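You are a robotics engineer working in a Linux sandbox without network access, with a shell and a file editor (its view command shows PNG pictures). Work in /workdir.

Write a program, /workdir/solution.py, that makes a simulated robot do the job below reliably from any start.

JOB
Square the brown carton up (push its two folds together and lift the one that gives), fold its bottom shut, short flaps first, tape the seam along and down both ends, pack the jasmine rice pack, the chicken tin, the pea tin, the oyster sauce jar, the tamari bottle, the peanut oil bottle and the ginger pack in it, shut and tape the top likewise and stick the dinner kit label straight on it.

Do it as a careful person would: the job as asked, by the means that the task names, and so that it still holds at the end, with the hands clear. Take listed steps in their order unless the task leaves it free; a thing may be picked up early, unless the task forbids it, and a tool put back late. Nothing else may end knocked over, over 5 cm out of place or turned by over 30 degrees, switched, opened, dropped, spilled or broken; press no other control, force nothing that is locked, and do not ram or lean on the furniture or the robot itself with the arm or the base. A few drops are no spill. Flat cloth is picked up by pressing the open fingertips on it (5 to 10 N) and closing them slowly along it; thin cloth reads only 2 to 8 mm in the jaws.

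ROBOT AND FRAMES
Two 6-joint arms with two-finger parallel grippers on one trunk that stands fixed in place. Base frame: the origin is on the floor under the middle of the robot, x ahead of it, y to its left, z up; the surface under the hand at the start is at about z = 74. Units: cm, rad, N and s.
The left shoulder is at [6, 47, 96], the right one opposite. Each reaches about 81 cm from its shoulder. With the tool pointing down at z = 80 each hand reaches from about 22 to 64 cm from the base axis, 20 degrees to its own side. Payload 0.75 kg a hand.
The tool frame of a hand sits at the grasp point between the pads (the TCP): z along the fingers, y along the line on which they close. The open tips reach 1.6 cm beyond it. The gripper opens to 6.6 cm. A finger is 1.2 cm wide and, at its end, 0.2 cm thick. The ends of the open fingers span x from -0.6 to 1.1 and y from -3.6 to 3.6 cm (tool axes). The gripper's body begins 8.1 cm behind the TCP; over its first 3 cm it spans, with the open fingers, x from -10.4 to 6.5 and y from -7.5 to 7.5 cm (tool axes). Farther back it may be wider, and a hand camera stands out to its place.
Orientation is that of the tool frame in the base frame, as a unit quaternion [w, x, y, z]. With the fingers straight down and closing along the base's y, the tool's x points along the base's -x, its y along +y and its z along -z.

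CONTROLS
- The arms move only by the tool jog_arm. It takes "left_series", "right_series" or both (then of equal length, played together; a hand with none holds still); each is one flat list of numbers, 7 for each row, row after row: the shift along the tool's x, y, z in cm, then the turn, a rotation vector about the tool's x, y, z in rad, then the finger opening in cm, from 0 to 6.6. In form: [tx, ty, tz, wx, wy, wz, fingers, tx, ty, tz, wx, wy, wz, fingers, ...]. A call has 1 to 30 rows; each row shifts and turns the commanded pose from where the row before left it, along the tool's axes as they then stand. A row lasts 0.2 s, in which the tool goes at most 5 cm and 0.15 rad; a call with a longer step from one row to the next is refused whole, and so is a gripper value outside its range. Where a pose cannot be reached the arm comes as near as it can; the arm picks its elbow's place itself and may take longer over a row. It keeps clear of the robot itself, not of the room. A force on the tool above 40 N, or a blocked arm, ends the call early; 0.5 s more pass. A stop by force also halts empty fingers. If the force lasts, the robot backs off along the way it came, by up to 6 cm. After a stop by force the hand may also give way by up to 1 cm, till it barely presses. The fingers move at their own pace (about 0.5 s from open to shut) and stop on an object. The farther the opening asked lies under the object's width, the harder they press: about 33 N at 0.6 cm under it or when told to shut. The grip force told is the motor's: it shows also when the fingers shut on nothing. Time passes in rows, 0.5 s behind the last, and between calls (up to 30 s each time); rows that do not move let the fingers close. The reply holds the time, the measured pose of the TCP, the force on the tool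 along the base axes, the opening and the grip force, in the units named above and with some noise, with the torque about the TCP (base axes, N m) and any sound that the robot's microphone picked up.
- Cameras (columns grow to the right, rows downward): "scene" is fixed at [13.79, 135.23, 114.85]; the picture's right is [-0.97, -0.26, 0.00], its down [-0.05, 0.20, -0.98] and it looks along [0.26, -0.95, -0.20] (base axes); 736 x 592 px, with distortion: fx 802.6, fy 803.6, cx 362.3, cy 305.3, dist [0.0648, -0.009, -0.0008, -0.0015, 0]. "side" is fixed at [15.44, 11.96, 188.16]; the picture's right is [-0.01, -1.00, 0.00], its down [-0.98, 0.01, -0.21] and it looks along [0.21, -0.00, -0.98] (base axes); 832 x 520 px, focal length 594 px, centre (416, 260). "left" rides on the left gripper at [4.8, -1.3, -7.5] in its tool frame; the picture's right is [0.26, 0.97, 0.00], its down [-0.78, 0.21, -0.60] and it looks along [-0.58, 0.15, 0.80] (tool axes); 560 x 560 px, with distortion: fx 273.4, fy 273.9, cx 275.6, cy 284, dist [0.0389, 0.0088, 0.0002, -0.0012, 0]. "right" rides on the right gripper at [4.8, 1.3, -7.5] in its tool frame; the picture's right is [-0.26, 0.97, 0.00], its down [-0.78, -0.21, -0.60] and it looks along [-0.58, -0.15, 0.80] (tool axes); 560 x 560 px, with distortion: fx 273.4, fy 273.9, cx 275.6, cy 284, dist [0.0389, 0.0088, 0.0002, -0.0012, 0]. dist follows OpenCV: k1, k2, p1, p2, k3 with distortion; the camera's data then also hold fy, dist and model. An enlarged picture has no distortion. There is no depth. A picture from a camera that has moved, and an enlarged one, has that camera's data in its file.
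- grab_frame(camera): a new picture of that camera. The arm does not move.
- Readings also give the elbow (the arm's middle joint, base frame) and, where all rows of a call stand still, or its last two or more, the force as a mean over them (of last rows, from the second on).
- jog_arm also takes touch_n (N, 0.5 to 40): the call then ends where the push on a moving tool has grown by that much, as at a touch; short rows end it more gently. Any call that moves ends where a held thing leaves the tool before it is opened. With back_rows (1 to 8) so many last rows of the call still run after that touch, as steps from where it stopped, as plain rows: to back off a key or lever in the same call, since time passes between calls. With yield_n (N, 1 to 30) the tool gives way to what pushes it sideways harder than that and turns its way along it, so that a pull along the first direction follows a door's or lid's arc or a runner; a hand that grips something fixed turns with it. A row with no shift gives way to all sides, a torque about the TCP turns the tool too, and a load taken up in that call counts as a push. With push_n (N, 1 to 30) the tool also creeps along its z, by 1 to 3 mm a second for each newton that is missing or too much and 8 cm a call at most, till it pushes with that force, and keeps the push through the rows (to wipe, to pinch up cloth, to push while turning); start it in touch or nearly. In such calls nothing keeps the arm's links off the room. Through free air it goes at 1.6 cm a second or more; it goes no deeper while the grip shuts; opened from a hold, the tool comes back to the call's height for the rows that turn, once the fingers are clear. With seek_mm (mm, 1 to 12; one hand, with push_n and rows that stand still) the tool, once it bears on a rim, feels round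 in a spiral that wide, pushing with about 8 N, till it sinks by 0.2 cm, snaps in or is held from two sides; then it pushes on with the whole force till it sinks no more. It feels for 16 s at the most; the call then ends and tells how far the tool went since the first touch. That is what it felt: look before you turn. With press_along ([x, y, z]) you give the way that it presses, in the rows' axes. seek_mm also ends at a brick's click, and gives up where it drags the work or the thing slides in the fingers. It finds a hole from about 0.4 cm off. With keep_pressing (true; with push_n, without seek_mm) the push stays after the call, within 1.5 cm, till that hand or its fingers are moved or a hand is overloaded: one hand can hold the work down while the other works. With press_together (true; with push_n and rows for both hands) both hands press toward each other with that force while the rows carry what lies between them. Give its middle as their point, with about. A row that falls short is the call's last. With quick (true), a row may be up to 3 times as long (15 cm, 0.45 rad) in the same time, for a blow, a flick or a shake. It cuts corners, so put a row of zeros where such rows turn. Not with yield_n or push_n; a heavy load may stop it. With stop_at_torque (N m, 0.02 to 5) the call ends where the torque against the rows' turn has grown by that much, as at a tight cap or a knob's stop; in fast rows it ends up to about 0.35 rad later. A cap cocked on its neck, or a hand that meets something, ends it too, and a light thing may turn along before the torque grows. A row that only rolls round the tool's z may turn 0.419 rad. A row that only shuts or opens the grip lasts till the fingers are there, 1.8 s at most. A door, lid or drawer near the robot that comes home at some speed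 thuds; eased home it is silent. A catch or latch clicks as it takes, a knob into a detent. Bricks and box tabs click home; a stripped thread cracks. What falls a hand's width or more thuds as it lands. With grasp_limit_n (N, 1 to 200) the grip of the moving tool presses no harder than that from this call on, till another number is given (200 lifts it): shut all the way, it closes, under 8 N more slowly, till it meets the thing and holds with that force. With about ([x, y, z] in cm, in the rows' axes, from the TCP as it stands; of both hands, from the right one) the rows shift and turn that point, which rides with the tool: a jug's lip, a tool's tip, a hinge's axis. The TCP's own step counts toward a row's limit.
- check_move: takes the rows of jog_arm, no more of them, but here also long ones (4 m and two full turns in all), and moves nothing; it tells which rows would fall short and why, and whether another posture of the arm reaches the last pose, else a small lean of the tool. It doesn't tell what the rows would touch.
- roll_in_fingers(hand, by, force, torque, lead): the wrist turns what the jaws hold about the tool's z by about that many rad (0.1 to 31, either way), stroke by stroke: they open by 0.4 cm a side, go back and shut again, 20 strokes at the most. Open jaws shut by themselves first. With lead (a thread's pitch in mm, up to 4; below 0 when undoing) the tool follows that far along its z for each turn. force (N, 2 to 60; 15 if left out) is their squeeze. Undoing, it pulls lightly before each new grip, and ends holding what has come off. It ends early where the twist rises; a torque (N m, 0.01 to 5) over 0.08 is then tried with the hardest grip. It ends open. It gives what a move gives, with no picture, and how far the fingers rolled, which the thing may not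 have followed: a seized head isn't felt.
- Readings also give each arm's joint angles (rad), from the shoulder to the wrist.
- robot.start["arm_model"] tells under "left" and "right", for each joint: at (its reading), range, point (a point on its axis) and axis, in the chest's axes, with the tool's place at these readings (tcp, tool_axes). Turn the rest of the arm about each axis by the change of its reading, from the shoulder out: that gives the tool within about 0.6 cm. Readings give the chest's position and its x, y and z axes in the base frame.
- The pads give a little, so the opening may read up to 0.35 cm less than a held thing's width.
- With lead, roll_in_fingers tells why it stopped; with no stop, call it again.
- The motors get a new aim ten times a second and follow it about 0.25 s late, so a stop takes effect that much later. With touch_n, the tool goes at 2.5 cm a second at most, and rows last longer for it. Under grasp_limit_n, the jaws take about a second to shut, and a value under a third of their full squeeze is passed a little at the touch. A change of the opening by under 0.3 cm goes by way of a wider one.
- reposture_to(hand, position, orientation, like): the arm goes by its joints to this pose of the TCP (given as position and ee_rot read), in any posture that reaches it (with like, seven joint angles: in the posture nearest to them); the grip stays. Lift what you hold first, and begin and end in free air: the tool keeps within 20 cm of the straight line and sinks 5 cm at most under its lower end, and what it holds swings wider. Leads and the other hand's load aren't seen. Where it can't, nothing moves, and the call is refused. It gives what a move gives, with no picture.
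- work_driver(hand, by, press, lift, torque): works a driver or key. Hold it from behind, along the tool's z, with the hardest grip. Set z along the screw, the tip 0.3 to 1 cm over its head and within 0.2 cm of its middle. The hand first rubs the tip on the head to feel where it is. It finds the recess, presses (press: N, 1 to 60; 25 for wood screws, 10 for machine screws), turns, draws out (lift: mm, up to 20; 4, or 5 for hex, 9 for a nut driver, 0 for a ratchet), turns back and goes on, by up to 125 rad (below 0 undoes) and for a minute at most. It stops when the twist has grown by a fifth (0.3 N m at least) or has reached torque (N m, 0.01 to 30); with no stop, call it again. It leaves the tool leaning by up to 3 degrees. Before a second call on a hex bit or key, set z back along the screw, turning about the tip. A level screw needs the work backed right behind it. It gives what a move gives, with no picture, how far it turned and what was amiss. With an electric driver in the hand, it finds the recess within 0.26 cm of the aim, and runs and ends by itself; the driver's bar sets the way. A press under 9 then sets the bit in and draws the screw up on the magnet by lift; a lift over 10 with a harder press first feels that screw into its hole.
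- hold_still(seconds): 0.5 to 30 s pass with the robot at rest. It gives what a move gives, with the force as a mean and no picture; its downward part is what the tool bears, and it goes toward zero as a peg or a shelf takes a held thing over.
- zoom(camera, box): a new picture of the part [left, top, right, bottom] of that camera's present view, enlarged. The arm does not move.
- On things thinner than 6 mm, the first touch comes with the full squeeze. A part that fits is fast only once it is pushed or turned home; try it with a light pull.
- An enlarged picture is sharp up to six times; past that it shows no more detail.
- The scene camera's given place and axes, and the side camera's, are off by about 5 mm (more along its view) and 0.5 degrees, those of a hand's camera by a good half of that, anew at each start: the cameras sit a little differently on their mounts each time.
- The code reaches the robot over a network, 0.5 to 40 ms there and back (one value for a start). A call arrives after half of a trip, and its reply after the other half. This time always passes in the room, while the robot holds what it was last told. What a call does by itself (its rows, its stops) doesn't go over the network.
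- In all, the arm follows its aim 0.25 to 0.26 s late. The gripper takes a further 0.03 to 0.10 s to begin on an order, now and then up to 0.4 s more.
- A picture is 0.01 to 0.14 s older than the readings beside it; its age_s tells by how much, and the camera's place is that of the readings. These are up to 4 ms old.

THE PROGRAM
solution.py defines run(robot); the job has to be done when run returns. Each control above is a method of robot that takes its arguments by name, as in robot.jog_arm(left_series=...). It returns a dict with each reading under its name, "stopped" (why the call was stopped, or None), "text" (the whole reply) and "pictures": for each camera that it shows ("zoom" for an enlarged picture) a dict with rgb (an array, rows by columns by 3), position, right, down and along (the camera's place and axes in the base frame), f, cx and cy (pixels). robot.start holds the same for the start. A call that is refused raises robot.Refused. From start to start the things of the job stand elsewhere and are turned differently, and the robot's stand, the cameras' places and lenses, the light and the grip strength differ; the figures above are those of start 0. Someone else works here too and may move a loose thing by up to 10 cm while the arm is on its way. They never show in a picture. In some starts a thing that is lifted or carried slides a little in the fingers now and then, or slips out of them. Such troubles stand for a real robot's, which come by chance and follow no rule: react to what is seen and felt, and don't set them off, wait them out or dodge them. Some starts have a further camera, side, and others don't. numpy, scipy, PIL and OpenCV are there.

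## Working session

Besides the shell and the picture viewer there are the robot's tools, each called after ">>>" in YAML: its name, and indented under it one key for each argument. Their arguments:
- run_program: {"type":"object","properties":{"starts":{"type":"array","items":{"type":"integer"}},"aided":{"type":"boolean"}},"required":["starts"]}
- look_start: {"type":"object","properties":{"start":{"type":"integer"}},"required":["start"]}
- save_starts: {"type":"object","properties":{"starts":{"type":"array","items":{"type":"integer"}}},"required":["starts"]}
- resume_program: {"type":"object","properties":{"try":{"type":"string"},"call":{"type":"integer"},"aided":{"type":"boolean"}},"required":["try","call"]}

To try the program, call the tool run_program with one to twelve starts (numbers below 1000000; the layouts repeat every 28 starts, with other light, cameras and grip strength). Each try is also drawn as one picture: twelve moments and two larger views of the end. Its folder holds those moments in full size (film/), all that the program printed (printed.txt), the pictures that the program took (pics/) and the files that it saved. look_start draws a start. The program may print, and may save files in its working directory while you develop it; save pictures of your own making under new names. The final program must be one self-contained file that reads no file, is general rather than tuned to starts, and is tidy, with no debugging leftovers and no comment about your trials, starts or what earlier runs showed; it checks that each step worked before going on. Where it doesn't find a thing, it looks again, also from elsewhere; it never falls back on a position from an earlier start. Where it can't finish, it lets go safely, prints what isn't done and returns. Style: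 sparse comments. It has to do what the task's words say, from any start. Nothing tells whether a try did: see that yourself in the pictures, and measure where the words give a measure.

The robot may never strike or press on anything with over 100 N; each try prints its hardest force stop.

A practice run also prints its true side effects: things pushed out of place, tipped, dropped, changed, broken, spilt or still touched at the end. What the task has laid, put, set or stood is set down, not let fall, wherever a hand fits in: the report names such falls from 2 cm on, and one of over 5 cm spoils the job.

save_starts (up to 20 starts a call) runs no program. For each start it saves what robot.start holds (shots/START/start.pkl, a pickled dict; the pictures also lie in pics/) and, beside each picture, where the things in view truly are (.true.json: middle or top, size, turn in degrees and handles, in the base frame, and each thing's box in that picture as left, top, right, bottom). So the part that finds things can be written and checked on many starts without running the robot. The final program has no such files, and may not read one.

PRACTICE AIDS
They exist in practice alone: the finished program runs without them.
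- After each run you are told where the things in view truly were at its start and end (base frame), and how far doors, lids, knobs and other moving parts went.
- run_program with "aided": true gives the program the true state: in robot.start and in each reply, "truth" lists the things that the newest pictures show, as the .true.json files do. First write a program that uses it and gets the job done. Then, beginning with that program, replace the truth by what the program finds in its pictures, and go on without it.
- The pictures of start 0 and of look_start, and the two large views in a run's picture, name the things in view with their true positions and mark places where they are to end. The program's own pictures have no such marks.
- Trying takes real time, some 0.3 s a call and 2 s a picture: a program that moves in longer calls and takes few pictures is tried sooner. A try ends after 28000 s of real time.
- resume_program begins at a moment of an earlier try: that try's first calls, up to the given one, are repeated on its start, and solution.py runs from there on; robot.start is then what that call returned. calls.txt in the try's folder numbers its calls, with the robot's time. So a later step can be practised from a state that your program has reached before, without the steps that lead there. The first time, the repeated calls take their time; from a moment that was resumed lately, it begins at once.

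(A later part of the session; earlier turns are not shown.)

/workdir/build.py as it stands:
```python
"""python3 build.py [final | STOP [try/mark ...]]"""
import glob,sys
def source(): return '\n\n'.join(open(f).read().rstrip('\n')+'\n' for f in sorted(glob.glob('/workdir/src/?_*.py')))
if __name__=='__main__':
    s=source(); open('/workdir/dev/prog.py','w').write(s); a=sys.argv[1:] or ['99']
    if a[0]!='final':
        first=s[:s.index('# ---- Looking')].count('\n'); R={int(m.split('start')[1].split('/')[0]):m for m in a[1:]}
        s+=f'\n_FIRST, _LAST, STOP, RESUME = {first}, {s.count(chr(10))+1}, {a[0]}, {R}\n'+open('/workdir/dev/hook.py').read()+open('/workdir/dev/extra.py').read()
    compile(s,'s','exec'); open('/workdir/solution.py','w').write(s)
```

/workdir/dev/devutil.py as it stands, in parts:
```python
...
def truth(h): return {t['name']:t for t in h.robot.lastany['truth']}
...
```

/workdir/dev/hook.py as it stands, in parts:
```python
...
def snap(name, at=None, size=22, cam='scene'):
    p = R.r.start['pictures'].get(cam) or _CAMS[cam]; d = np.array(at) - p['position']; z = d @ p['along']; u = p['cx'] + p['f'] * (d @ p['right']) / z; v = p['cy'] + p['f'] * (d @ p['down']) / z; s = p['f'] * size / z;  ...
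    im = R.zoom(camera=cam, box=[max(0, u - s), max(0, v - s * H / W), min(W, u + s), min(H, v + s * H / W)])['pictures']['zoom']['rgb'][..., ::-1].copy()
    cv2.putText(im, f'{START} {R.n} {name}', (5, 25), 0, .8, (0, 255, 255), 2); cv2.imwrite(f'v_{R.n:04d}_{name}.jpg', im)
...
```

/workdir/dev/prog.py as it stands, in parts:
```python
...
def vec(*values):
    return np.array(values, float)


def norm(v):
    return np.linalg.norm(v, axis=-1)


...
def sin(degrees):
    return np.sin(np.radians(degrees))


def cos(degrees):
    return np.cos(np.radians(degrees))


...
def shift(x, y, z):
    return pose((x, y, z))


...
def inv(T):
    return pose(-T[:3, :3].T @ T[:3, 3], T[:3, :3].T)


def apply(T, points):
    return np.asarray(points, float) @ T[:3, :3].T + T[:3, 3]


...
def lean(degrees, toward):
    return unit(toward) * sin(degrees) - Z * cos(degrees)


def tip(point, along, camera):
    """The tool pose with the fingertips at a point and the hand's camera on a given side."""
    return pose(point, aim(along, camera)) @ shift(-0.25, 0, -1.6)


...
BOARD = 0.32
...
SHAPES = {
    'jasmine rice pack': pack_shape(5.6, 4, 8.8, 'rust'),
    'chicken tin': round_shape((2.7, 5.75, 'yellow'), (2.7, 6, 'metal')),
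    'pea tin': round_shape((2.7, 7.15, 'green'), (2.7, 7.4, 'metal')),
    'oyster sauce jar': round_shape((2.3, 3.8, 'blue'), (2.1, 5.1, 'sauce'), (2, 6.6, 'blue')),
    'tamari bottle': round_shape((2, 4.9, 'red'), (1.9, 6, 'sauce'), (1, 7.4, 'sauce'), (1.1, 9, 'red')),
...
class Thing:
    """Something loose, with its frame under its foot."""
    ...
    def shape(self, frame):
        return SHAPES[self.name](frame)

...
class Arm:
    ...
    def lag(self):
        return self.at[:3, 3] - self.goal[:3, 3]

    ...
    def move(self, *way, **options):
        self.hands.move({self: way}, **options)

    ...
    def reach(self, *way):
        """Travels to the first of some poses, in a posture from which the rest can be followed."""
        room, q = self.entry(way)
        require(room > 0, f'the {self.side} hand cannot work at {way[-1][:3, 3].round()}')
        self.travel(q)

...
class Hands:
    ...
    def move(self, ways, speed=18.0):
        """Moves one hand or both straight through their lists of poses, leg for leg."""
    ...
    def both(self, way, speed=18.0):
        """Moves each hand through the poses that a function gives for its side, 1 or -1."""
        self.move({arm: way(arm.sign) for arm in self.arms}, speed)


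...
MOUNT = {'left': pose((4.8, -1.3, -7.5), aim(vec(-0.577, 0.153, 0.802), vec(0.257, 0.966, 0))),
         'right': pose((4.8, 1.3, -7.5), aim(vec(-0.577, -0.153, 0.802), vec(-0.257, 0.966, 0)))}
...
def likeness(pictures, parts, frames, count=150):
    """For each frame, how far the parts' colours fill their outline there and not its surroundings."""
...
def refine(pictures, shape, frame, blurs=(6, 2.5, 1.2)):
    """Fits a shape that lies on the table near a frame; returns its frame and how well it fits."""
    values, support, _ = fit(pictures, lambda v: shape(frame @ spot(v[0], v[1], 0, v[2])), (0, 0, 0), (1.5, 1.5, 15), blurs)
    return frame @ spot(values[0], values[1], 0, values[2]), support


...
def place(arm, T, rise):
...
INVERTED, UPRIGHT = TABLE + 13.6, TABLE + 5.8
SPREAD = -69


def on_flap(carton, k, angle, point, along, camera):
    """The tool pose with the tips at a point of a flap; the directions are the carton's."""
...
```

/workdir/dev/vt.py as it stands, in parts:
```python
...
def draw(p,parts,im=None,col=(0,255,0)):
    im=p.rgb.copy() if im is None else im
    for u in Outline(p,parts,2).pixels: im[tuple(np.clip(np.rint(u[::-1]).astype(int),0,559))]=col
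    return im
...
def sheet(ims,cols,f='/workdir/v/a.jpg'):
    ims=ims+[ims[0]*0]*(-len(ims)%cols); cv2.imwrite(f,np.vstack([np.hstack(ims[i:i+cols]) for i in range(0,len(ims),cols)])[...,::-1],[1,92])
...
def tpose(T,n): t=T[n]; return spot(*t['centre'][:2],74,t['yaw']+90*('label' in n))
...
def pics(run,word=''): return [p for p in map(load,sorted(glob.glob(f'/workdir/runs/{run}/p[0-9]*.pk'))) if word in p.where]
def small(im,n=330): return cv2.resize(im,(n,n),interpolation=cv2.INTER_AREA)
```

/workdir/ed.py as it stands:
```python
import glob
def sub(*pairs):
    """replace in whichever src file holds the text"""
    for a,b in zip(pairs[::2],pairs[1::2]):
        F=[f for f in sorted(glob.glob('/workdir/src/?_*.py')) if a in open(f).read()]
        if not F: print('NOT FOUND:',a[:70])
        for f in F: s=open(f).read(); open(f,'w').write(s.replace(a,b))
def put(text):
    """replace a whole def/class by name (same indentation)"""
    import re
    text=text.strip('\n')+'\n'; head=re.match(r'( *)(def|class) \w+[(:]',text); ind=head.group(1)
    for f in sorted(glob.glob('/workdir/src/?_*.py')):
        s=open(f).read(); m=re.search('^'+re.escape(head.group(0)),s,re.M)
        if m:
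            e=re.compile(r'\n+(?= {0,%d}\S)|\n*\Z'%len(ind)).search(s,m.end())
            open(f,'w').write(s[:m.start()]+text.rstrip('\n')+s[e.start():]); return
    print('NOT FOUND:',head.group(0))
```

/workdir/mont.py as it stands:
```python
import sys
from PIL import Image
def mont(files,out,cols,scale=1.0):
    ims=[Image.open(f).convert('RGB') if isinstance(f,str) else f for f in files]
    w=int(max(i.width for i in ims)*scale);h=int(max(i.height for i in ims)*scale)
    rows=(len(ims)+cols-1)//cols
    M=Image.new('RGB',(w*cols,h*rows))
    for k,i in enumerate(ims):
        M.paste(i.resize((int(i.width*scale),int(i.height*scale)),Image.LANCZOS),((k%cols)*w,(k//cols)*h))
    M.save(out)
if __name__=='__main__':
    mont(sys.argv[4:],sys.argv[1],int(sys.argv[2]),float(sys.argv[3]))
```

```bash
cd /workdir; for d in runs/060_*; do echo "== $d"; cut -c1-220 $d/log.txt; done
```

```text
== runs/060_start0
  calibrate sup 0.95 (0.2,-0.2,-0.4,-1.3,-0.3,-1.5) (-1.5,-0.3,0.6,4.5,0.1,2.7) at(44.4,-2.4) y78 S2 [0, 0, 0, 0] err(-0.0,0.2,-0.0)-0
# m1 call 74 t 115 real 174 find everything
  front 26.0 edge 54.0 jasm(0.3,-0.1)-0 chic(-0.1,-0.1) pea (0.3,-0.0) oyst(0.2,-0.1) tama(0.2,-0.1) pean(0.3,-0.1) ging(0.1,-0.2)0 tape(-0.6,0.1)0 labe(-0.3,0.3)0
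  placed 89 (36.5,50.0) jasm(0.5,-0.2)-1
  placed 103 (46.5,49.8) chic(0.5,-0.7)
  placed 117 (56.5,50.0) oyst(0.3,-0.5)
  placed 131 (38.5,42.0) pean(0.4,-0.4)
  sight 140 q0.71 moved inf ging(0.1,-0.4)-1
  sight 149 q0.40 moved inf ging(0.1,-0.4)-1
  sight 158 q0.31 moved inf ging(0.1,-0.3)-2
  sight 167 q0.33 moved inf ging(0.1,-0.3)-2
  sight 176 q0.29 moved inf ging(0.2,-0.4)-2
FAIL 1 make room Trouble('the ginger pack does not stay in its place') [('attempt', 1611), ('make_room', 1218), ('make_handy', 1130), ('set_aside', 1120), ('pick', 1075)]
== runs/060_start14
  calibrate sup 0.95 (-0.3,-0.8,0.6,1.4,-2.4,-0.1) (0.5,0.3,-0.4,-0.3,-1.2,-3.1) at(47.5,17.0) y79 S2 [0, 0, 0, 0] err(0.3,0.4,-0.0)1
# m1 call 117 t 199 real 310 find everything
  front 31.5 edge 59.5 jasm(0.2,0.2)1 chic(-0.0,0.5) pea (-0.0,0.3) oyst(-0.0,0.4) tama(0.2,0.3) pean(0.1,0.4) ging(0.3,0.2)2 tape(0.2,0.3)-0 labe(0.4,0.5)0
  placed 132 (36.1,52.0) jasm(0.7,0.0)-1
  sight 144 q0.23 moved inf chic(0.3,0.5)
  sight 156 q0.24 moved inf chic(0.2,0.6)
  sight 168 q0.25 moved inf chic(0.2,0.6)
  sight 180 q0.29 moved inf chic(0.1,0.6)
  sight 192 q0.25 moved inf chic(0.3,0.5)
FAIL 1 make room Trouble('the chicken tin does not stay in its place') [('attempt', 1611), ('make_room', 1218), ('make_handy', 1130), ('set_aside', 1120), ('pick', 1075)]
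== runs/060_start26
  calibrate sup 0.96 (0.2,0.1,-0.2,0.4,0.3,-2.6) (1.3,0.6,-0.2,-2.1,-1.9,1.8) at(44.9,0.3) y91 S2 [0, 0, 0, 0] err(0.1,0.3,-0.0)1
# m1 call 73 t 113 real 174 find everything
  front 26.0 edge 54.5 jasm(-0.1,0.1)2 chic(-0.1,0.2) pea (-0.0,0.4) oyst(-0.2,0.2) tama(-0.1,0.3) pean(-0.0,0.3) ging(-0.2,0.1)-0 tape(0.1,0.2)0 labe(0.3,0.6)1
  placed 88 (44.4,50.5) chic(-0.4,0.1)
  sight 100 q0.13 moved inf pea (0.2,0.3)
  sight 112 q0.11 moved inf pea (0.1,0.4)
  placed 126 (54.4,50.4) pea (-0.6,-0.3)
  placed 140 (60.5,34.5) pean(-0.2,0.1)
# m2 call 141 t 201 real 297 make room
  measure 144 sup 0.97/159 at(44.8,0.4) y91 S2 [0, 0, 0, 0] err(0.0,0.4,-0.0)1 |  S=2
  measure 153 sup 0.95/100 at(46.0,3.2) y89 S2 [0, 0, 0, 0] err(-0.1,0.2,-0.0)1 |  S=2
# m3 call 154 t 218 real 325 lay the carton ready
  measure 168 sup 0.95/106 at(45.9,0.6) y88 S2 [0, 0, 0, 0] err(0.0,0.4,-0.0)0 |  S=2
FAIL 3 open the carton Trouble('the carton did not open') [('attempt', 1611), ('open_up', 1269), ('require', 21)]
== runs/060_start3
  calibrate sup 0.95 (0.8,-0.1,-0.6,-0.4,2.2,-3.8) (0.1,-0.4,0.1,1.9,-1.5,3.1) at(45.9,-10.6) y95 S2 [0, 0, 0, 0] err(-0.1,0.5,-0.0)0
# m1 call 74 t 113 real 164 find everything
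  front 26.0 edge 49.5 jasm(-0.4,0.3)-0 chic(-0.3,0.1) pea (-0.4,0.4) oyst(-0.3,0.5) tama(-0.4,0.6) pean(-0.5,0.4) ging(-0.4,0.5)1 tape(-0.1,0.3)1 labe(-0.0,0.9)1
  placed 89 (36.4,45.5) chic(-0.6,0.2)
  placed 103 (46.3,45.5) pea (-0.9,0.4)
  placed 117 (56.5,45.5) oyst(-0.8,0.3)
  placed 131 (30.4,39.5) pean(-0.3,0.3)
  placed 145 (60.5,27.5) ging(-0.3,0.6)0
# m2 call 146 t 199 real 292 make room
  measure 149 sup 0.91/104 at(45.8,-10.6) y95 S2 [0, 0, 0, 0] err(-0.2,0.6,-0.0)0 |  S=2
  measure 158 sup 0.95/98 at(46.3,-0.4) y90 S2 [0, 0, 0, 0] err(-0.3,0.5,-0.0)1 |  S=2
# m3 call 159 t 223 real 327 lay the carton ready
  measure 173 sup 0.83/85 at(45.7,0.5) y89 S31 [0, 0, 0, 0] err(-0.4,0.5,-0.0)1 |  S=31
# m4 call 174 t 254 real 371 open the carton
  measure 184 sup 0.75/153 at(40.9,-5.3) y52 S39 [3, -3, -2, 4] err(-0.3,0.5,0.5)1 |  S=38
# m5 call 185 t 276 real 407 stand it up
  measure 198 sup 0.85/192 at(39.4,-6.2) y-23 S87 [-1, 1, 2, -2] err(-0.1,0.8,-0.1)-0 |  S=87
# m6 call 199 t 298 real 452 square it
  measure 218 sup 0.80/126 at(40.1,-6.1) y-24 S91 [84, 4, 95, -4] err(0.0,0.8,0.0)0 |  S=92 lb=84 rb=93
# m7 call 228 t 382 real 595 fold the bottom
  gun 239 (0.5,-0.0,-0.1,-0.6,-12.5,2.6) sup 0.64/43 ('(0.3,0.5,0.4)', '(0.5,0.1,0.9)')
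  measure 264 sup 0.67/150 at(39.7,-7.4) y-29 S92 [90, 90, 90, 90] err(-0.2,0.5,0.0)0 | S=92 bb=90 fb=90 lb=90 rb=93
# m8 call 265 t 465 real 763 tape the bottom
  measure 279 sup 0.71/195 at(39.2,-1.1) y-24 S89 [3, 0, -3, 4] err(-0.3,0.1,0.1)1 |  S=92
# m9 call 280 t 502 real 821 turn the carton over
# m10 call 289 t 535 real 862 spread the top flaps
  measure 293 sup 0.82/120 at(38.6,-0.6) y-24 S88 [-66, -69, -71, -69] err(-0.3,0.4,0.1)0 | S=92 bt=-68 ft=-68 lb=90 lt=-71
  placed 307 (31.3,0.3) jasm(0.4,0.2)-1
# m11 call 308 t 562 real 906 pack the jasmine rice pack
  measure 311 sup 0.86/121 at(38.6,-0.7) y-24 S88 [-65, -69, -71, -68] err(-0.2,0.3,0.1)0 | S=92 bt=-68 ft=-68 lb=90 lt=-71
  placed 326 (45.4,-0.4) chic(-0.1,0.5)
# m12 call 327 t 594 real 955 pack the chicken tin
  measure 330 sup 0.81/110 at(38.6,-0.5) y-24 S88 [-65, -70, -70, -70] err(-0.3,0.4,0.1)0 | S=92 bt=-68 ft=-68 lb=90 lt=-71
  placed 344 (43.5,-6.3) pea (0.2,0.8)
# m13 call 345 t 621 real 996 pack the pea tin
  measure 348 sup 0.92/154 at(38.6,-0.4) y-23 S88 [-67, -69, -71, -70] err(-0.2,0.6,0.1)1 | S=92 bt=-68 ft=-68 lb=90 lt=-71
   !! 358 stopped in row 4 (left hand): the held thing left the tool; the commanded pose is now the measured one
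FAIL 13 pack the oyster sauce jar Trouble('stopped in row 4 (left hand): the held thing left the tool; the commanded pose is now the measured one') [('place', 1079), ('reach', 546), ('travel', 540), ('play', 586), ('requ
== runs/060_start4
  calibrate sup 0.97 (0.4,-0.4,0.5,0.5,1.5,-3.2) (0.5,0.2,0.4,0.8,-0.6,2.7) at(44.2,5.6) y91 S2 [0, 0, 0, 0] 
# m1 call 74 t 111 real 160 find everything
  front 25.5 edge 59.5 jasm(-1.1,0.4)-1 chic(-0.8,0.5) pea (-0.7,0.3) oyst(-0.8,0.3) tama(-0.9,0.6) pean(-0.8,0.7) ging(-0.9,0.2)1 tape(-0.4,0.5)0 labe(-0.2,1.0)1
  placed 89 (38.0,50.0) chic(-0.9,0.2)
  placed 103 (47.9,54.0) pea (-1.0,0.1)
  placed 117 (54.1,46.0) pean(-0.6,0.3)
# m2 call 118 t 162 real 230 make room
  measure 121 sup 0.97/159 at(44.3,5.7) y91 S2 [0, 0, 0, 0]  |  S=2
  measure 130 sup 0.95/100 at(46.0,8.2) y89 S2 [0, 0, 0, 0]  |  S=2
# m3 call 131 t 179 real 254 lay the carton ready
  measure 145 sup 0.95/105 at(45.9,5.9) y88 S3 [0, 0, 0, 0]  |  S=2
FAIL 3 open the carton Trouble('the carton did not open') [('attempt', 1611), ('open_up', 1269), ('require', 21)]
== runs/060_start7
  calibrate sup 0.83 (-0.8,0.0,-0.6,1.6,0.3,-0.7) (-0.8,-0.9,0.2,2.6,1.6,-2.9) at(32.0,-21.5) y98 S2 [0, 0, 0, 0] err(-0.5,0.1,-0.0)-0
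# m1 call 73 t 107 real 166 find everything
  front 20.5 edge 34.0 jasm(-0.4,-0.1)0 chic(-0.6,0.1) pea (-0.6,0.0) oyst(-0.5,-0.0) tama(-0.4,0.0) pean(-0.4,-0.1) ging(-0.4,-0.0)-2 tape(-1.2,0.0)0 labe(-0.8,0.1)0
  placed 88 (37.1,29.9) jasm(0.3,-0.5)0
  placed 102 (25.1,30.0) chic(-0.0,0.1)
  placed 116 (24.9,21.9) pea (-0.1,0.1)
  placed 130 (59.2,17.9) oyst(-0.5,-0.1)
  placed 144 (33.2,23.9) tama(-0.0,-0.1)
  placed 158 (45.1,28.0) ging(-0.2,-0.1)0
# m2 call 159 t 209 real 307 make room
  measure 162 sup 0.87/108 at(31.9,-21.6) y98 S2 [0, 0, 0, 0] err(-0.5,0.0,-0.0)-0 | S=2
   !! 165 stopped in row 4 (right hand): the force on the tool passed its limit at 43 N (the readings are from after the stop); the commanded pose is now the measured one
FAIL 2 lay the carton ready Trouble('stopped in row 4 (right hand): the force on the tool passed its limit at 43 N (the readings are from after the stop); the commanded pose is now the measured one') [('slide_to_bed', 12
```

```bash
cd /workdir; grep -A8 "m13 call" runs/060_start3/moves.txt | cut -c1-200 | tail -3; tail -12 runs/060_start3/moves.txt | cut -c1-170; echo; tail -6 runs/060_start7/moves.txt | cut -c1-230; for s in 3 4 26; do echo "== $s"; grep -E "slide_to_bed|open_up" runs/060_start$s/moves.txt | grep -v "look:" | cut -c1-230; done; python3 mont.py v/a.jpg 4 0.55 runs/060_start0/v_01{40,49}_ging.jpg runs/060_start14/v_0144_chic.jpg runs/060_start26/v_0100_pea.jpg; ls runs/060_start0/p01[34]*
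```

```text
  sight 354 q0.51 moved 0.1 oyst(-0.8,0.6)
355 632.0 pack:1144 pick:1069 | l (56.4,45.9,80.5) e(-0.1,0.1,-0.0) F[0, 0, 4] g6.0  C(42.3,6.4,79.7) y-24 t90
356 633.5 pack:1144 pick:1070 | l (56.4,46.1,80.6) e(-0.1,0.2,-0.0) F[3, 1, 9] g4.05  C(42.3,6.4,79.7) y-24 t90
346 622.9 pack:1140 measure:1002 look:906 | l (28.9,15.9,107.8) e(-0.1,-0.2,-0.2) F[5, -6, 2] g6.59 S=92 bt=-68 ft=-68 lb=90 lt=-71 C(42.3,6.4,79.7) y-24 t90
  measure 348 sup 0.92/154 at(38.6,-0.4) y-23 S88 [-67, -69, -71, -70] err(-0.2,0.6,0.1)1 | S=92 bt=-68 ft=-68 lb=90 lt=-71
349 627.4 pack:1144 pick:1063 | l (54.6,45.4,89.5) e(-0.0,-0.1,0.2) F[-8, 0, 1] g6.59  C(42.3,6.4,79.7) y-24 t90
  sight 351 q0.70 moved 0.3 oyst(-0.8,0.6)
352 629.6 pack:1144 pick:1065 | l (56.2,45.9,83.6) e(-0.2,0.1,0.0) F[1, 0, 3] g6.59  C(42.3,6.4,79.7) y-24 t90
  sight 354 q0.51 moved 0.1 oyst(-0.8,0.6)
355 632.0 pack:1144 pick:1069 | l (56.4,45.9,80.5) e(-0.1,0.1,-0.0) F[0, 0, 4] g6.0  C(42.3,6.4,79.7) y-24 t90
356 633.5 pack:1144 pick:1070 | l (56.4,46.1,80.6) e(-0.1,0.2,-0.0) F[3, 1, 9] g4.05  C(42.3,6.4,79.7) y-24 t90
357 634.6 pack:1144 pick:1073 | l (56.6,46.1,85.4) e(0.1,0.3,-0.1) F[0, 1, -5] g4.12  C(42.3,6.4,79.7) y-24 t90
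   !! 358 stopped in row 4 (left hand): the held thing left the tool; the commanded pose is now the measured one
358 635.8 pack:1144 place:1079 | l (57.4,46.1,90.4) e(0.0,0.0,0.0) F[-2, 1, 2] g0.0  C(42.3,6.4,79.7) y-24 t90
FAIL 13 pack the oyster sauce jar Trouble('stopped in row 4 (left hand): the held thing left the tool; the commanded pose is now the measured one') [('place', 1079), ('re

  measure 162 sup 0.87/108 at(31.9,-21.6) y98 S2 [0, 0, 0, 0] err(-0.5,0.0,-0.0)-0 | S=2
163 214.7 slide_to_bed:1233 | l (31.9,-6.6,80.0) e(0.1,-0.4,0.4) F[-6, 12, 2] g0.0  S=2 C(31.4,-13.7,74.2) y-82 t0
164 216.8 slide_to_bed:1233 | r (35.6,-35.2,79.2) e(-0.2,0.0,-0.4) F[2, 1, 4] g0.0  S=2 C(31.4,-13.7,74.2) y-82 t0
   !! 165 stopped in row 4 (right hand): the force on the tool passed its limit at 43 N (the readings are from after the stop); the commanded pose is now the measured one
165 218.4 slide_to_bed:1234 | l (32.0,-7.1,77.4) e(0.0,0.0,0.0) F[-1, 3, 0] g0.0 | r (35.7,-35.3,76.8) e(0.0,0.0,0.0) F[-2, -2, 2] g0.0  S=2 C(31.4,-13.7,74.5) y-82 t2
FAIL 2 lay the carton ready Trouble('stopped in row 4 (right hand): the force on the tool passed its limit at 43 N (the readings are from after the stop); the commanded pose is now the measured one') [('slide_to_bed', 1234), ('bot
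== 3
150 206.2 slide_to_bed:1233 | l (40.2,3.9,79.5) e(-0.1,-0.0,-0.1) F[1, -2, 4] g0.0  S=2 C(45.2,-3.2,74.2) y-85 t0
151 211.1 slide_to_bed:1233 | r (42.9,-24.9,79.5) e(-0.2,0.1,-0.1) F[0, 0, 2] g0.0  S=2 C(45.2,-3.2,74.2) y-85 t0
152 212.5 slide_to_bed:1234 | l (40.2,3.7,76.9) e(-0.2,-0.3,0.9) F[-3, 4, 15] g0.0 | r (43.0,-24.9,76.7) e(-0.1,0.0,0.7) F[-6, -5, 22] g0.0  S=2 C(45.2,-3.1,74.4) y-85 t1
153 214.8 slide_to_bed:1236 | l (41.9,14.6,76.8) e(-0.1,-0.5,0.4) F[5, -9, 1] g0.0 | r (42.4,-14.2,76.8) e(0.4,-0.1,0.6) F[-8, -11, 12] g0.0  S=2 C(46.5,7.2,74.2) y-89 t0
154 215.7 slide_to_bed:1237 | l (41.8,15.0,81.1) e(-0.1,-0.0,-0.5) F[0, 0, -5] g0.0 | r (41.7,-14.0,81.1) e(-0.2,0.0,-0.5) F[-1, -1, -5] g0.0  S=2 C(46.6,7.1,74.2) y-91 t0
155 218.5 slide_to_bed:1239 | l (33.7,42.1,107.5) e(-0.1,0.1,-0.1) F[6, -2, 2] g6.63  S=2 C(46.6,7.1,74.2) y-91 t0
160 226.3 open_up:1251 | l (46.2,21.7,80.4) e(-0.1,-0.2,0.2) F[-7, 3, 3] g0.0  S=2 C(46.6,7.1,74.2) y-91 t0
161 229.7 open_up:1251 | r (46.1,-22.7,80.1) e(-0.1,-0.0,-0.2) F[3, 2, 4] g0.0  S=2 C(46.6,7.1,74.2) y-91 t0
162 231.4 open_up:1252 | l (46.3,21.3,75.6) e(0.0,-0.0,0.5) F[-12, 8, 14] g0.0 | r (46.0,-22.5,75.5) e(-0.3,-0.3,0.4) F[-17, -12, 17] g0.0  S=2 C(46.6,7.1,74.2) y-91 t0
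163 232.3 open_up:1254 | l (46.5,20.5,75.9) e(0.1,-0.1,0.3) F[-8, 4, 2] g0.0 | r (46.0,-21.6,75.8) e(-0.2,-0.1,-0.1) F[-6, -3, -2] g0.0  S=2 C(46.6,7.1,74.2) y-91 t0
164 236.1 open_up:1255 | l (47.4,19.9,75.6) e(1.1,2.5,0.0) F[-8, 26, 12] g0.0 | r (46.9,-20.5,77.4) e(0.6,-2.6,-1.2) F[-1, -20, -6] g0.0  S=7 C(47.4,7.1,74.2) y-93 t0
165 239.2 open_up:1256 | l (46.9,20.1,75.7) e(0.6,1.0,0.1) F[8, 3, -1] g0.0 | r (46.8,-14.9,87.6) e(0.5,-0.7,0.0) F[-2, -8, -2] g0.0  S=50 C(46.9,7.1,74.3) y-92 t0
166 242.5 open_up:1259 | l (46.2,20.2,75.5) e(-0.1,0.4,-0.0) F[-2, 1, 4] g0.0 | r (46.3,-4.6,91.3) e(0.1,-0.0,0.2) F[-11, -11, 0] g0.0  S=93 C(46.2,6.9,74.5) y-92 t1
167 244.3 open_up:1260 | r (46.1,-23.7,96.6) e(-0.2,0.2,-0.4) F[9, 4, 0] g0.0  S=31 C(46.2,6.8,74.2) y-92 t0
168 245.6 open_up:1265 | l (46.2,22.3,75.7) e(-0.1,-0.3,-0.1) F[0, -2, -6] g0.0  S=31 C(46.2,6.8,74.2) y-92 t0
169 246.9 open_up:1266 | l (46.3,22.5,87.4) e(-0.0,-0.1,-0.5) F[-1, 0, -5] g0.0  S=31 C(46.2,6.8,74.2) y-92 t0
170 250.3 open_up:1267 | l (33.6,42.0,107.3) e(-0.2,0.0,-0.4) F[6, -1, 2] g6.58  S=31 C(46.2,6.8,74.2) y-92 t0
== 4
122 167.2 slide_to_bed:1233 | l (39.8,20.6,79.5) e(-0.2,-0.1,-0.1) F[2, -2, 3] g0.01  S=2
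123 169.4 slide_to_bed:1233 | r (40.3,-8.2,79.8) e(-0.1,0.2,0.2) F[-6, -8, 2] g0.0  S=2
124 170.7 slide_to_bed:1234 | l (39.7,20.6,76.5) e(-0.4,-0.1,0.5) F[-4, 4, 18] g0.01 | r (40.7,-8.0,76.7) e(0.2,0.4,0.7) F[0, -2, 14] g0.0  S=2
125 171.9 slide_to_bed:1236 | l (42.0,23.2,76.5) e(0.1,-0.8,0.5) F[2, -6, 10] g0.01 | r (42.4,-5.2,76.8) e(0.4,-0.2,0.6) F[-9, -14, 10] g0.0  S=2
126 172.8 slide_to_bed:1237 | l (41.8,24.0,81.1) e(-0.2,-0.0,-0.5) F[-1, 1, -5] g0.01 | r (41.9,-5.1,81.2) e(-0.1,-0.1,-0.4) F[2, 4, -5] g0.0  S=2
127 175.2 slide_to_bed:1239 | l (33.7,41.9,107.2) e(-0.1,-0.1,-0.4) F[6, -2, 4] g6.59  S=2
132 183.0 open_up:1251 | l (46.4,30.3,80.3) e(-0.1,-0.2,0.1) F[-8, 4, 3] g0.0  S=2
133 186.3 open_up:1251 | r (45.6,-14.2,80.2) e(0.1,-0.1,-0.0) F[2, 2, 4] g0.05  S=2
134 188.1 open_up:1252 | l (46.6,29.8,75.5) e(0.1,-0.2,0.4) F[-11, 5, 12] g0.0 | r (45.6,-13.9,75.4) e(0.1,-0.3,0.3) F[-9, -8, 4] g0.05  S=2
135 189.0 open_up:1254 | l (46.5,29.0,75.6) e(0.1,-0.3,0.1) F[-7, 2, 3] g0.0 | r (45.6,-12.8,76.1) e(0.1,0.1,0.3) F[-8, -6, 2] g0.05  S=2
136 192.8 open_up:1255 | l (47.5,28.3,75.5) e(1.1,2.3,0.0) F[-8, 23, 12] g0.0 | r (46.6,-12.0,76.9) e(1.0,-2.8,-1.6) F[-4, -19, -6] g0.05  S=2
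137 195.9 open_up:1256 | l (47.1,29.6,75.5) e(0.7,1.9,0.0) F[2, 16, 5] g0.0 | r (48.1,-8.7,87.2) e(2.4,-3.1,-0.2) F[-3, -25, 2] g0.05  S=2
138 199.1 open_up:1263 | l (47.6,28.4,75.6) e(1.2,2.4,0.1) F[-8, 24, 10] g0.0 | r (46.6,-12.0,75.3) e(1.0,-2.4,-0.4) F[-4, -19, 12] g0.05  S=2
139 201.7 open_up:1264 | r (45.6,-14.4,82.9) e(0.1,-0.3,-0.4) F[-1, -2, -5] g0.05  S=2
140 203.9 open_up:1265 | l (46.1,30.9,75.6) e(-0.4,-0.3,-0.2) F[6, -3, -3] g0.0  S=2
141 205.2 open_up:1266 | l (46.5,31.4,87.2) e(0.0,0.2,-0.5) F[0, 0, -5] g0.0  S=2
142 208.6 open_up:1267 | l (34.0,42.1,107.3) e(0.2,0.1,-0.3) F[7, -2, 2] g6.6  S=2
FAIL 3 open the carton Trouble('the carton did not open') [('attempt', 1611), ('open_up', 1269), ('require', 21)]
== 26
145 206.1 slide_to_bed:1233 | l (40.4,15.4,79.1) e(-0.2,0.0,-0.5) F[7, -6, -5] g0.01  S=2 C(44.7,8.0,74.2) y-90 t0
146 208.2 slide_to_bed:1233 | r (40.8,-13.6,79.6) e(-0.1,0.0,0.0) F[-7, -6, 2] g0.02  S=2 C(44.7,8.0,74.2) y-90 t0
147 209.5 slide_to_bed:1234 | l (40.4,15.2,76.4) e(-0.2,-0.1,0.4) F[-2, 3, 16] g0.01 | r (41.0,-13.4,76.8) e(0.0,0.3,0.8) F[-6, -6, 14] g0.02  S=2 C(44.7,8.0,74.2) y-90 t0
148 210.7 slide_to_bed:1236 | l (42.1,18.5,76.4) e(0.1,-0.5,0.6) F[6, -9, 2] g0.01 | r (42.0,-10.2,76.8) e(0.1,-0.2,0.5) F[-9, -9, 5] g0.02  S=2 C(46.3,11.0,74.2) y-91 t0
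149 211.6 slide_to_bed:1237 | l (42.0,19.0,81.3) e(0.0,-0.0,-0.3) F[-3, 0, -5] g0.01 | r (41.8,-10.2,81.1) e(-0.2,-0.2,-0.5) F[-1, -2, -6] g0.02  S=2 C(46.3,11.0,74.2) y-92 t0
150 214.1 slide_to_bed:1239 | l (33.8,41.9,107.5) e(0.0,-0.1,-0.1) F[6, -2, 4] g6.61  S=2 C(46.3,11.0,74.2) y-92 t0
155 221.9 open_up:1251 | l (46.2,25.4,79.9) e(-0.3,-0.1,-0.3) F[-8, 4, 2] g0.0  S=2 C(46.3,11.0,74.2) y-92 t0
156 225.3 open_up:1251 | r (45.5,-19.3,80.1) e(-0.1,-0.2,-0.1) F[4, 1, 3] g0.01  S=2 C(46.3,11.0,74.2) y-92 t0
157 227.0 open_up:1252 | l (46.5,25.0,75.4) e(-0.0,0.0,0.3) F[-14, 10, 17] g0.0 | r (45.3,-19.0,75.3) e(-0.3,-0.4,0.2) F[-14, -10, 13] g0.01  S=2 C(46.3,11.0,74.2) y-92 t0
158 227.9 open_up:1254 | l (46.6,24.9,75.5) e(0.1,0.6,0.1) F[-12, 13, 12] g0.0 | r (45.6,-18.1,75.8) e(-0.0,-0.2,0.1) F[-7, -4, 2] g0.01  S=2 C(46.3,11.0,74.2) y-92 t0
159 231.7 open_up:1255 | l (47.6,23.5,75.4) e(1.1,2.4,0.0) F[-10, 25, 13] g0.0 | r (46.2,-16.9,76.8) e(0.5,-2.6,-1.7) F[-3, -20, -6] g0.01  S=2 C(47.0,11.0,74.7) y-92 t2
160 234.8 open_up:1256 | l (47.2,24.9,75.4) e(0.8,2.1,0.0) F[6, 14, 3] g0.0 | r (47.6,-13.7,87.1) e(1.8,-3.1,-0.2) F[-2, -23, 1] g0.01  S=2 C(47.3,12.8,77.7) y-89 t18
161 238.0 open_up:1263 | l (47.7,23.6,75.4) e(1.2,2.5,-0.0) F[-10, 26, 14] g0.0 | r (46.3,-16.9,75.3) e(0.6,-2.3,-0.4) F[-1, -17, 10] g0.01  S=2 C(47.2,11.0,74.2) y-92 t0
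162 240.5 open_up:1264 | r (45.5,-19.4,82.8) e(-0.1,-0.4,-0.5) F[-2, 0, -6] g0.01  S=2 C(46.1,8.2,74.2) y-92 t0
163 242.4 open_up:1265 | l (46.3,25.9,75.5) e(-0.3,-0.3,-0.1) F[7, -7, -2] g0.0  S=2 C(46.1,8.2,74.2) y-92 t0
164 243.8 open_up:1266 | l (46.6,26.4,87.2) e(0.1,0.2,-0.4) F[-2, 1, -5] g0.0  S=2 C(46.1,8.2,74.2) y-92 t0
165 247.1 open_up:1267 | l (33.6,42.2,107.5) e(-0.2,0.2,-0.1) F[6, -2, 4] g6.58  S=2 C(46.1,8.2,74.2) y-92 t0
FAIL 3 open the carton Trouble('the carton did not open') [('attempt', 1611), ('open_up', 1269), ('require', 21)]
runs/060_start0/p0134.pk
runs/060_start0/p0137.pk
runs/060_start0/p0140.pk
runs/060_start0/p0143.pk
runs/060_start0/p0146.pk
runs/060_start0/p0149.pk
```

View /workdir/v/a.jpg

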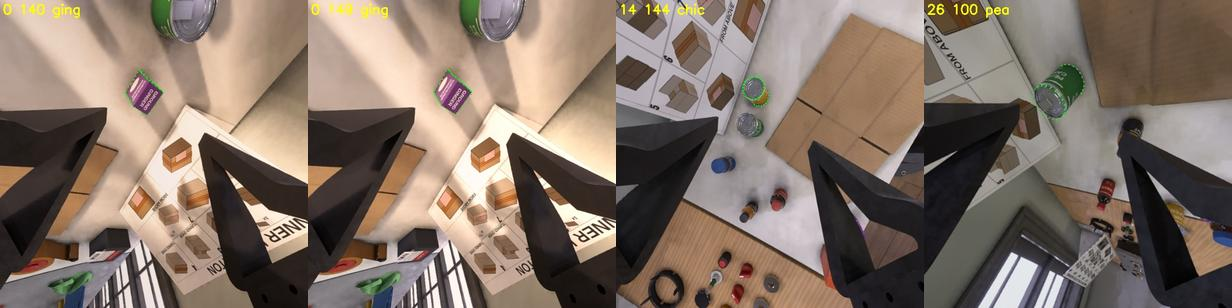

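```bash
cd /workdir/dev; cat > t7.py <<'E'
from vt import *
ims=[]
for run in ('060_start0','060_start14','060_start26','060_start3','060_start4','060_start7'):
    o=''
    for p in pics(run,'sight'):
        if 'find' in p.where or 'pick' not in p.where: continue
        T=p.place@inv(MOUNT[p.arm.side])
        n=min((n for n in SHAPES if n in p.truth),key=lambda n:norm(vec(*p.truth[n]['centre'])-apply(T,(0,0,6))))
        th=Thing(n); F=tpose(p.truth,n)
        G,s=refine([p],th.shape,F,(12,5,2)); L=likeness([p],th.shape(np.eye(4)),[G],400)[0]
        o+=f' {n[:4]} {s:.2f}/{L:.2f}'
        if s<.5: im=draw(p,th.shape(G),draw(p,th.shape(F),col=(255,0,0))); im=cv2.dilate(im,np.ones((2,2))); cv2.putText(im,f'{run[4:]} {p.n} {s:.2f}',(5,30),0,1,(255,255,0),2); ims.append(small(im,400))
    print(run,o)
sheet([ims[i] for i in range(len(ims))][:1]+ims[5:7]+ims[-5:],4)
E
python3 t7.py
```

```text
060_start0  jasm 0.92/0.73 jasm 0.92/0.73 chic 0.63/0.46 chic 0.52/0.39 oyst 0.67/0.64 oyst 0.67/0.63 pean 0.72/0.56 pean 0.75/0.58 ging 0.34/0.31 ging 0.37/0.41 ging 0.37/0.38 ging 0.33/0.30 ging 0.38/0.38
060_start14  jasm 0.66/0.66 jasm 0.66/0.67 chic 0.48/0.38 chic 0.43/0.44 chic 0.46/0.38 chic 0.42/0.40 chic 0.50/0.42 chic 0.46/0.44 chic 0.48/0.40 chic 0.43/0.45 chic 0.52/0.40 chic 0.44/0.46
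060_start26  chic 0.71/-0.02 chic 0.63/0.07 pea  0.50/0.34 pea  0.36/0.39 pea  0.49/0.35 pea  0.39/0.34 pea  0.46/0.37 pea  0.37/0.35 pean 0.87/0.62 pean 0.81/0.65
060_start3  chic 0.67/0.12 chic 0.67/0.13 pea  0.63/0.10 pea  0.40/0.01 oyst 0.76/0.63 oyst 0.56/0.64 pean 0.84/0.63 pean 0.73/0.63 ging 0.83/0.65 ging 0.79/0.68 jasm 0.50/0.58 jasm 0.55/0.60 chic 0.64/0.32 chic 0.58/0.34 pea  0.75/0.40 pea  0.72/0.39 oyst 0.74/0.57 oyst 0.59/0.57
060_start4  chic 0.73/0.09 chic 0.60/0.17 pea  0.69/0.05 pea  0.67/0.10 pean 0.86/0.61 pean 0.68/0.67
060_start7  jasm 0.67/0.64 jasm 0.61/0.62 chic 0.77/0.03 chic 0.65/0.03 pea  0.73/0.34 pea  0.55/0.34 oyst 0.79/0.67 oyst 0.62/0.67 tama 0.90/0.65 tama 0.82/0.66 ging 0.62/0.62 ging 0.58/0.57
```

View /workdir/v/a.jpg

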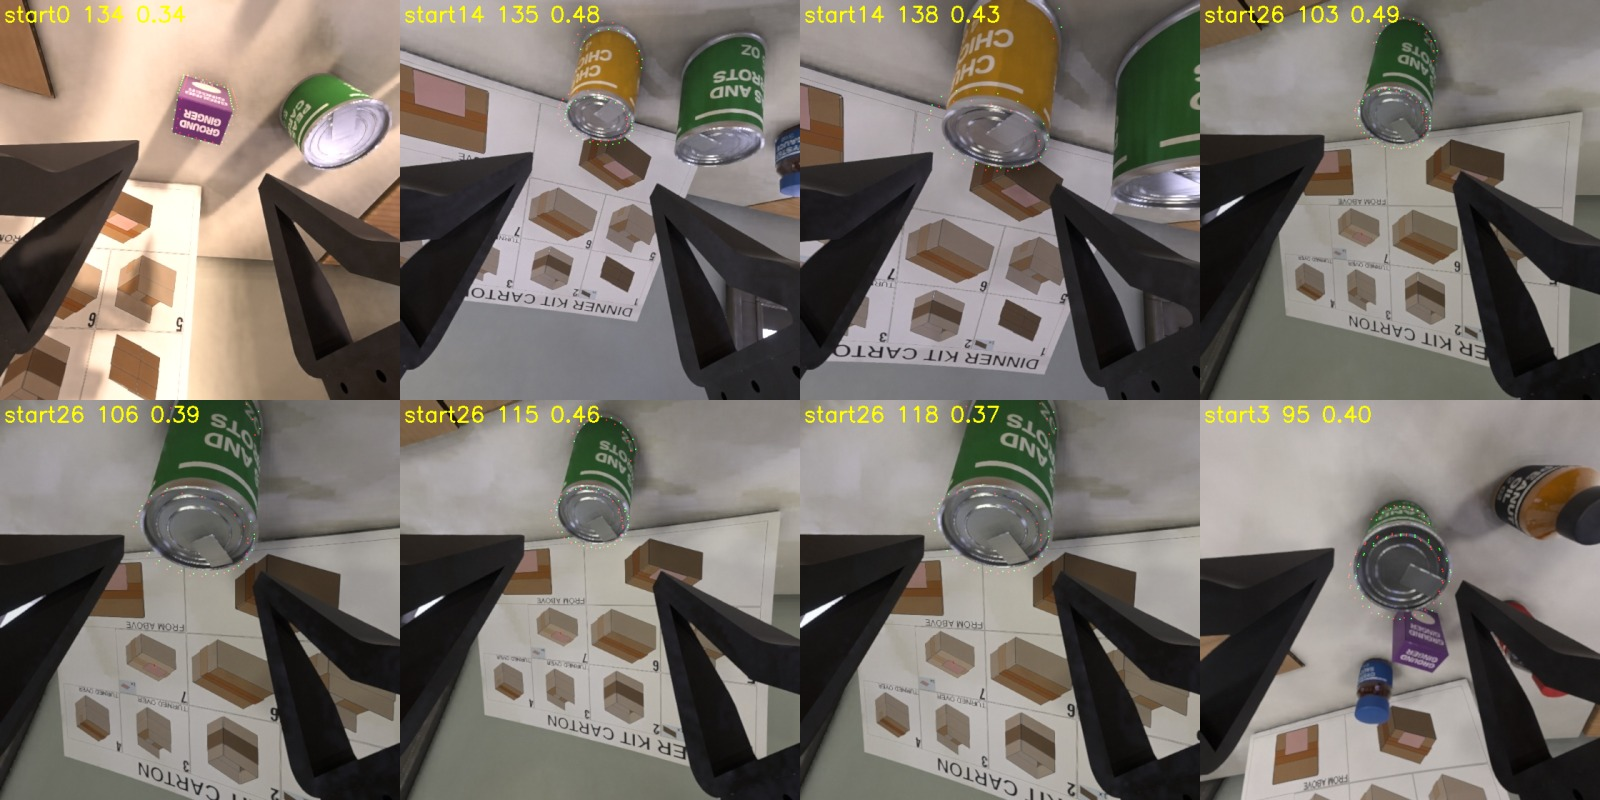

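```bash
cd /workdir
python3 - <<'E'
from ed import *
put('''
def on_fold(bed, s, angle, press, lift=0.0):
    """A fingertip's edge pressing into the left or right fold of a lying carton that is open by an angle."""
    tilt = np.interp(angle, (40, 90), (42, 44 + 3 * s))
    y, z = (11, BOARD) if s > 0 else (-11 - 16 * cos(angle), BOARD + 16 * sin(angle))
    return bed @ tip((0, y - s * press, z + lift), lean(tilt, -s * Y), -X) @ shift(0, s * (FOLD_GAP[s] / 2 + 0.2), 0)
''')
sub("SPREAD = -69\n","SPREAD = -69\n# With its outer finger on the table, a hand opened this far has the inner one at the height of its fold.\nFOLD_GAP = {1: 0, -1: 0.9}\n")
E
cat > dev/extra.py <<'E'
def open_up(cell):
    bed = cell.carton.bed
    for arm in cell.arms:
        arm.grip = FOLD_GAP[arm.sign]
        arm.reach(on_fold(bed, arm.sign, 2, -2, 5), on_fold(bed, arm.sign, 2, 0), on_fold(bed, arm.sign, 90, 0))
    cell.both(lambda s: [on_fold(bed, s, 2, -1.5, -0.4)], 4)
    beds = {arm.sign: shift(0, 0, arm.lag[2] - 0.4) @ bed for arm in cell.arms}
    cell.both(lambda s: [on_fold(beds[s], s, 2, 0, -0.3)], 3)
    cell.both(lambda s: [on_fold(beds[s], s, 2, 0.8, -0.2)], 3)
    snap('a', apply(bed, (0, 11, 2)), 6)
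    cell.both(lambda s: [on_fold(beds[s], s, 8, 0.8, -0.1)], 3)
    for p in (1.1, 1.4, 1.7, 2, 2.3):
        cell.both(lambda s: [on_fold(beds[s], s, 8, p, -0.1)], 3)
    for a, p in ((12, 2), (20, 1.5), (35, 1), (50, .8), (70, .6), (90, .3)):
        cell.both(lambda s: [on_fold(beds[s], s, a, p)], 4)
    snap('b', apply(bed, (0, 0, 8)), 25)
    cell.right.move(*[on_fold(bed, -1, 90, press, lift) for press, lift in ((-3, 0), (-11, 2), (-19, 6))])
    cell.left.move(on_fold(beds[1], 1, 0, -2.7, 0.3), speed=4)
E
python3 build.py 4 060_start26/m3 060_start4/m3 060_start3/m3
```

```text
(no output)
```

>>> resume_program:
  try: "060_start26"
  call: 154
  aided: true

```text
start 26: the program ran to its end; ended at 225 s after 4 calls; force stops 1, the hardest at 40 N; side effects: kit gun is still touched; kit gun does not stay where it was left; picture: runs/061_start26/film.png
truly, at the start (base frame, cm): brown carton middle [44.7, 8.0, 74.2], turned -90.0 degrees; jasmine rice pack middle [31.3, 38.6, 78.4], turned 162.0 degrees; brown carton inside top [39.7, 8.0, 82.3], turned -90.0 degrees; chicken tin middle [53.1, 30.5, 77.0], turned 168.0 degrees; pea tin middle [63.1, 13.4, 77.7], turned 106.0 degrees; oyster sauce jar middle [35.6, 47.8, 77.3], turned -118.0 degrees; tamari bottle middle [61.1, 44.0, 78.5], turned 158.0 degrees; peanut oil bottle middle [52.9, 22.9, 78.0], turned 94.0 degrees; ginger pack middle [38.9, 40.2, 77.0], turned 29.0 degrees; dinner kit label middle [66.7, -31.0, 81.5], turned -90.0 degrees; brown carton back bottom flap middle [35.1, -8.0, 75.1], turned to 0.0 degrees (shut 90.0, open 0.0); brown carton front bottom flap middle [35.1, 8.0, 74.2], turned to 0.0 degrees (shut 90.0, open 0.0); brown carton left bottom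 flap middle [35.5, 11.0, 74.8], turned to 0.0 degrees (shut 90.0, open 0.0); brown carton back wall middle [44.7, -8.0, 75.1], turned to 178.0 degrees (shut 90.0, open 0.0); brown carton left wall middle [44.7, 11.0, 74.8], turned to 2.0 degrees (shut 90.0, open 0.0); brown carton back top flap middle [54.3, -8.0, 75.1], turned to 0.0 degrees (shut 90.0, open 0.0)
truly, at the end (base frame, cm): brown carton middle [46.3, 11.0, 74.2], turned -92.0 degrees; jasmine rice pack middle [31.3, 38.6, 78.4], turned 162.0 degrees; brown carton inside top [41.3, 11.1, 82.3], turned -92.0 degrees; chicken tin middle [44.8, 50.4, 77.0], turned -143.0 degrees; pea tin middle [55.0, 50.7, 77.7], turned 166.0 degrees; oyster sauce jar middle [35.6, 47.8, 77.3], turned -118.0 degrees; tamari bottle middle [61.1, 44.0, 78.5], turned 158.0 degrees; peanut oil bottle middle [60.7, 34.4, 78.0], turned 112.0 degrees; ginger pack middle [38.9, 40.2, 77.0], turned 29.0 degrees; dinner kit label middle [66.7, -31.0, 81.5], turned -90.0 degrees; brown carton left wall middle [46.4, 14.0, 74.8], turned to 2.0 degrees (shut 90.0, open 0.0); brown carton right wall middle [45.7, -8.0, 74.5], turned to 2.0 degrees (shut 90.0, open 0.0); red tape gun middle [47.7, -32.7, 77.2], turned 9.0 degrees; brown carton right top flap middle [54.9, -8.3, 74.5], turned to -0.0 degrees (shut 90.0, open 0.0); brown carton left top flap middle [55.6, 13.7, 74.8], turned to 0.0 degrees (shut 90.0, open 0.0); brown carton left bottom flap middle [37.1, 14.3, 74.8], turned to 0.0 degrees (shut 90.0, open 0.0)
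truly, parts that move: brown carton back bottom flap turns from 90 (shut) to 0 (open) degrees: 0 at the start, 0 to 0 on the way, 0 at the end; brown carton front bottom flap turns from 90 (shut) to 0 (open) degrees: 0 at the start, 0 to 0.1 on the way, 0.1 at the end; brown carton left bottom flap turns from 90 (shut) to 0 (open) degrees: 0 at the start, 0 to 0 on the way, 0 at the end; brown carton back wall turns from 90 (shut) to 0 (open) degrees: 178 at the start, 178 to 178 on the way, 178 at the end; brown carton left wall turns from 90 (shut) to 0 (open) degrees: 2 at the start, 2 to 2 on the way, 2 at the end; brown carton back top flap turns from 90 (shut) to 0 (open) degrees: 0 at the start, 0 to 0 on the way, 0 at the end; brown carton left top flap turns from 90 (shut) to 0 (open) degrees: 0 at the start, 0 to 0 on the way, 0 at the end; brown carton front top flap turns from 90 (shut) to 0 (open) degrees: 0 at the start, 0 to 0 on the way, 0 at the end
```

```bash
cd /workdir; d=$(ls -d runs/* | tail -1); cut -c1-200 $d/moves.txt
```

```text
155 220.9  | l (47.1,25.5,80.6) e(0.4,0.1,0.2) F[-8, 1, 3] g0.0  S=2 C(46.3,11.0,74.2) y-92 t0
156 223.1  | r (45.7,-19.7,80.8) e(-0.1,-0.4,0.2) F[2, 2, 2] g0.96  S=2 C(46.3,11.0,74.2) y-92 t0
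   !! 157 stopped in row 7 (right hand): the force on the tool passed its limit at 40 N (the readings are from after the stop); the commanded pose is now the measured one
157 225.3  | l (46.9,25.1,75.1) e(0.0,0.0,0.0) F[-2, 3, 6] g0.0 | r (47.4,-18.5,78.7) e(0.0,0.0,0.0) F[-1, 0, 4] g0.96  S=2 C(46.3,11.0,74.2) y-92 t0
FAIL 3 open the carton Trouble('stopped in row 7 (right hand): the force on the tool passed its limit at 40 N (the readings are from after the stop); the commanded pose is now the measured one') [('at
```

```bash
cd /workdir; python3 - <<'E'
from ed import *
put('''
def on_fold(bed, s, angle, press, lift=0.0):
    """An edge of the closed tips pressing into the left or right fold of a lying carton that is open by an angle."""
    if s > 0:
        along = lean(np.interp(angle, (40, 90), (42, 47)), -Y)
        return bed @ tip((0, 11 - press, 0.27 + lift), along, -X) @ shift(0, 0.2, 0)
    along = lean(np.interp(angle, (40, 90), (23, 30)), Y)
    return bed @ tip((0, press - 11 - 16 * cos(angle), 0.43 + 16 * sin(angle) + lift), along, Y) @ shift(-0.55, 0, 0)
''')
sub("# With its outer finger on the table, a hand opened this far has the inner one at the height of its fold.\nFOLD_GAP = {1: 0, -1: 0.9}\n","")
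E
cat > dev/extra.py <<'E'
H = 0.35
def open_up(cell):
    bed = cell.carton.bed
    for arm in cell.arms:
        arm.grip = 0
        arm.reach(on_fold(bed, arm.sign, 2, -2, 5), on_fold(bed, arm.sign, 2, 0), on_fold(bed, arm.sign, 90, 0))
    cell.both(lambda s: [on_fold(bed, s, 0, -1.5, -0.4)], 4)
    beds = {arm.sign: shift(0, 0, arm.lag[2] - 0.4) @ bed for arm in cell.arms}
    cell.both(lambda s: [on_fold(beds[s], s, 0, -0.7, -0.3 if s > 0 else H)], 3)
    cell.both(lambda s: [on_fold(beds[s], s, 0, 0.8, -0.2 if s > 0 else H)], 3)
    snap('a', apply(bed, (0, 11, 2)), 6)
    cell.both(lambda s: [on_fold(beds[s], s, 8, 0.8, -0.1)], 3)
    for p in (1.1, 1.4, 1.7, 2, 2.3, 2.6):
        cell.both(lambda s: [on_fold(beds[s], s, 8+p, p, -0.1)], 3)
    for a, p in ((12, 2), (20, 1.5), (35, 1), (50, .8), (70, .6), (90, .3)):
        cell.both(lambda s: [on_fold(beds[s], s, a, p)], 4)
    snap('b', apply(bed, (0, 0, 8)), 25)
    cell.right.move(*[on_fold(bed, -1, 90, press, lift) for press, lift in ((-3, 0), (-11, 2), (-19, 6))])
    cell.left.move(on_fold(beds[1], 1, 0, -2.7, 0.3), speed=4)
E
python3 build.py 4 060_start26/m3 060_start4/m3 060_start3/m3
```

```text
(no output)
```

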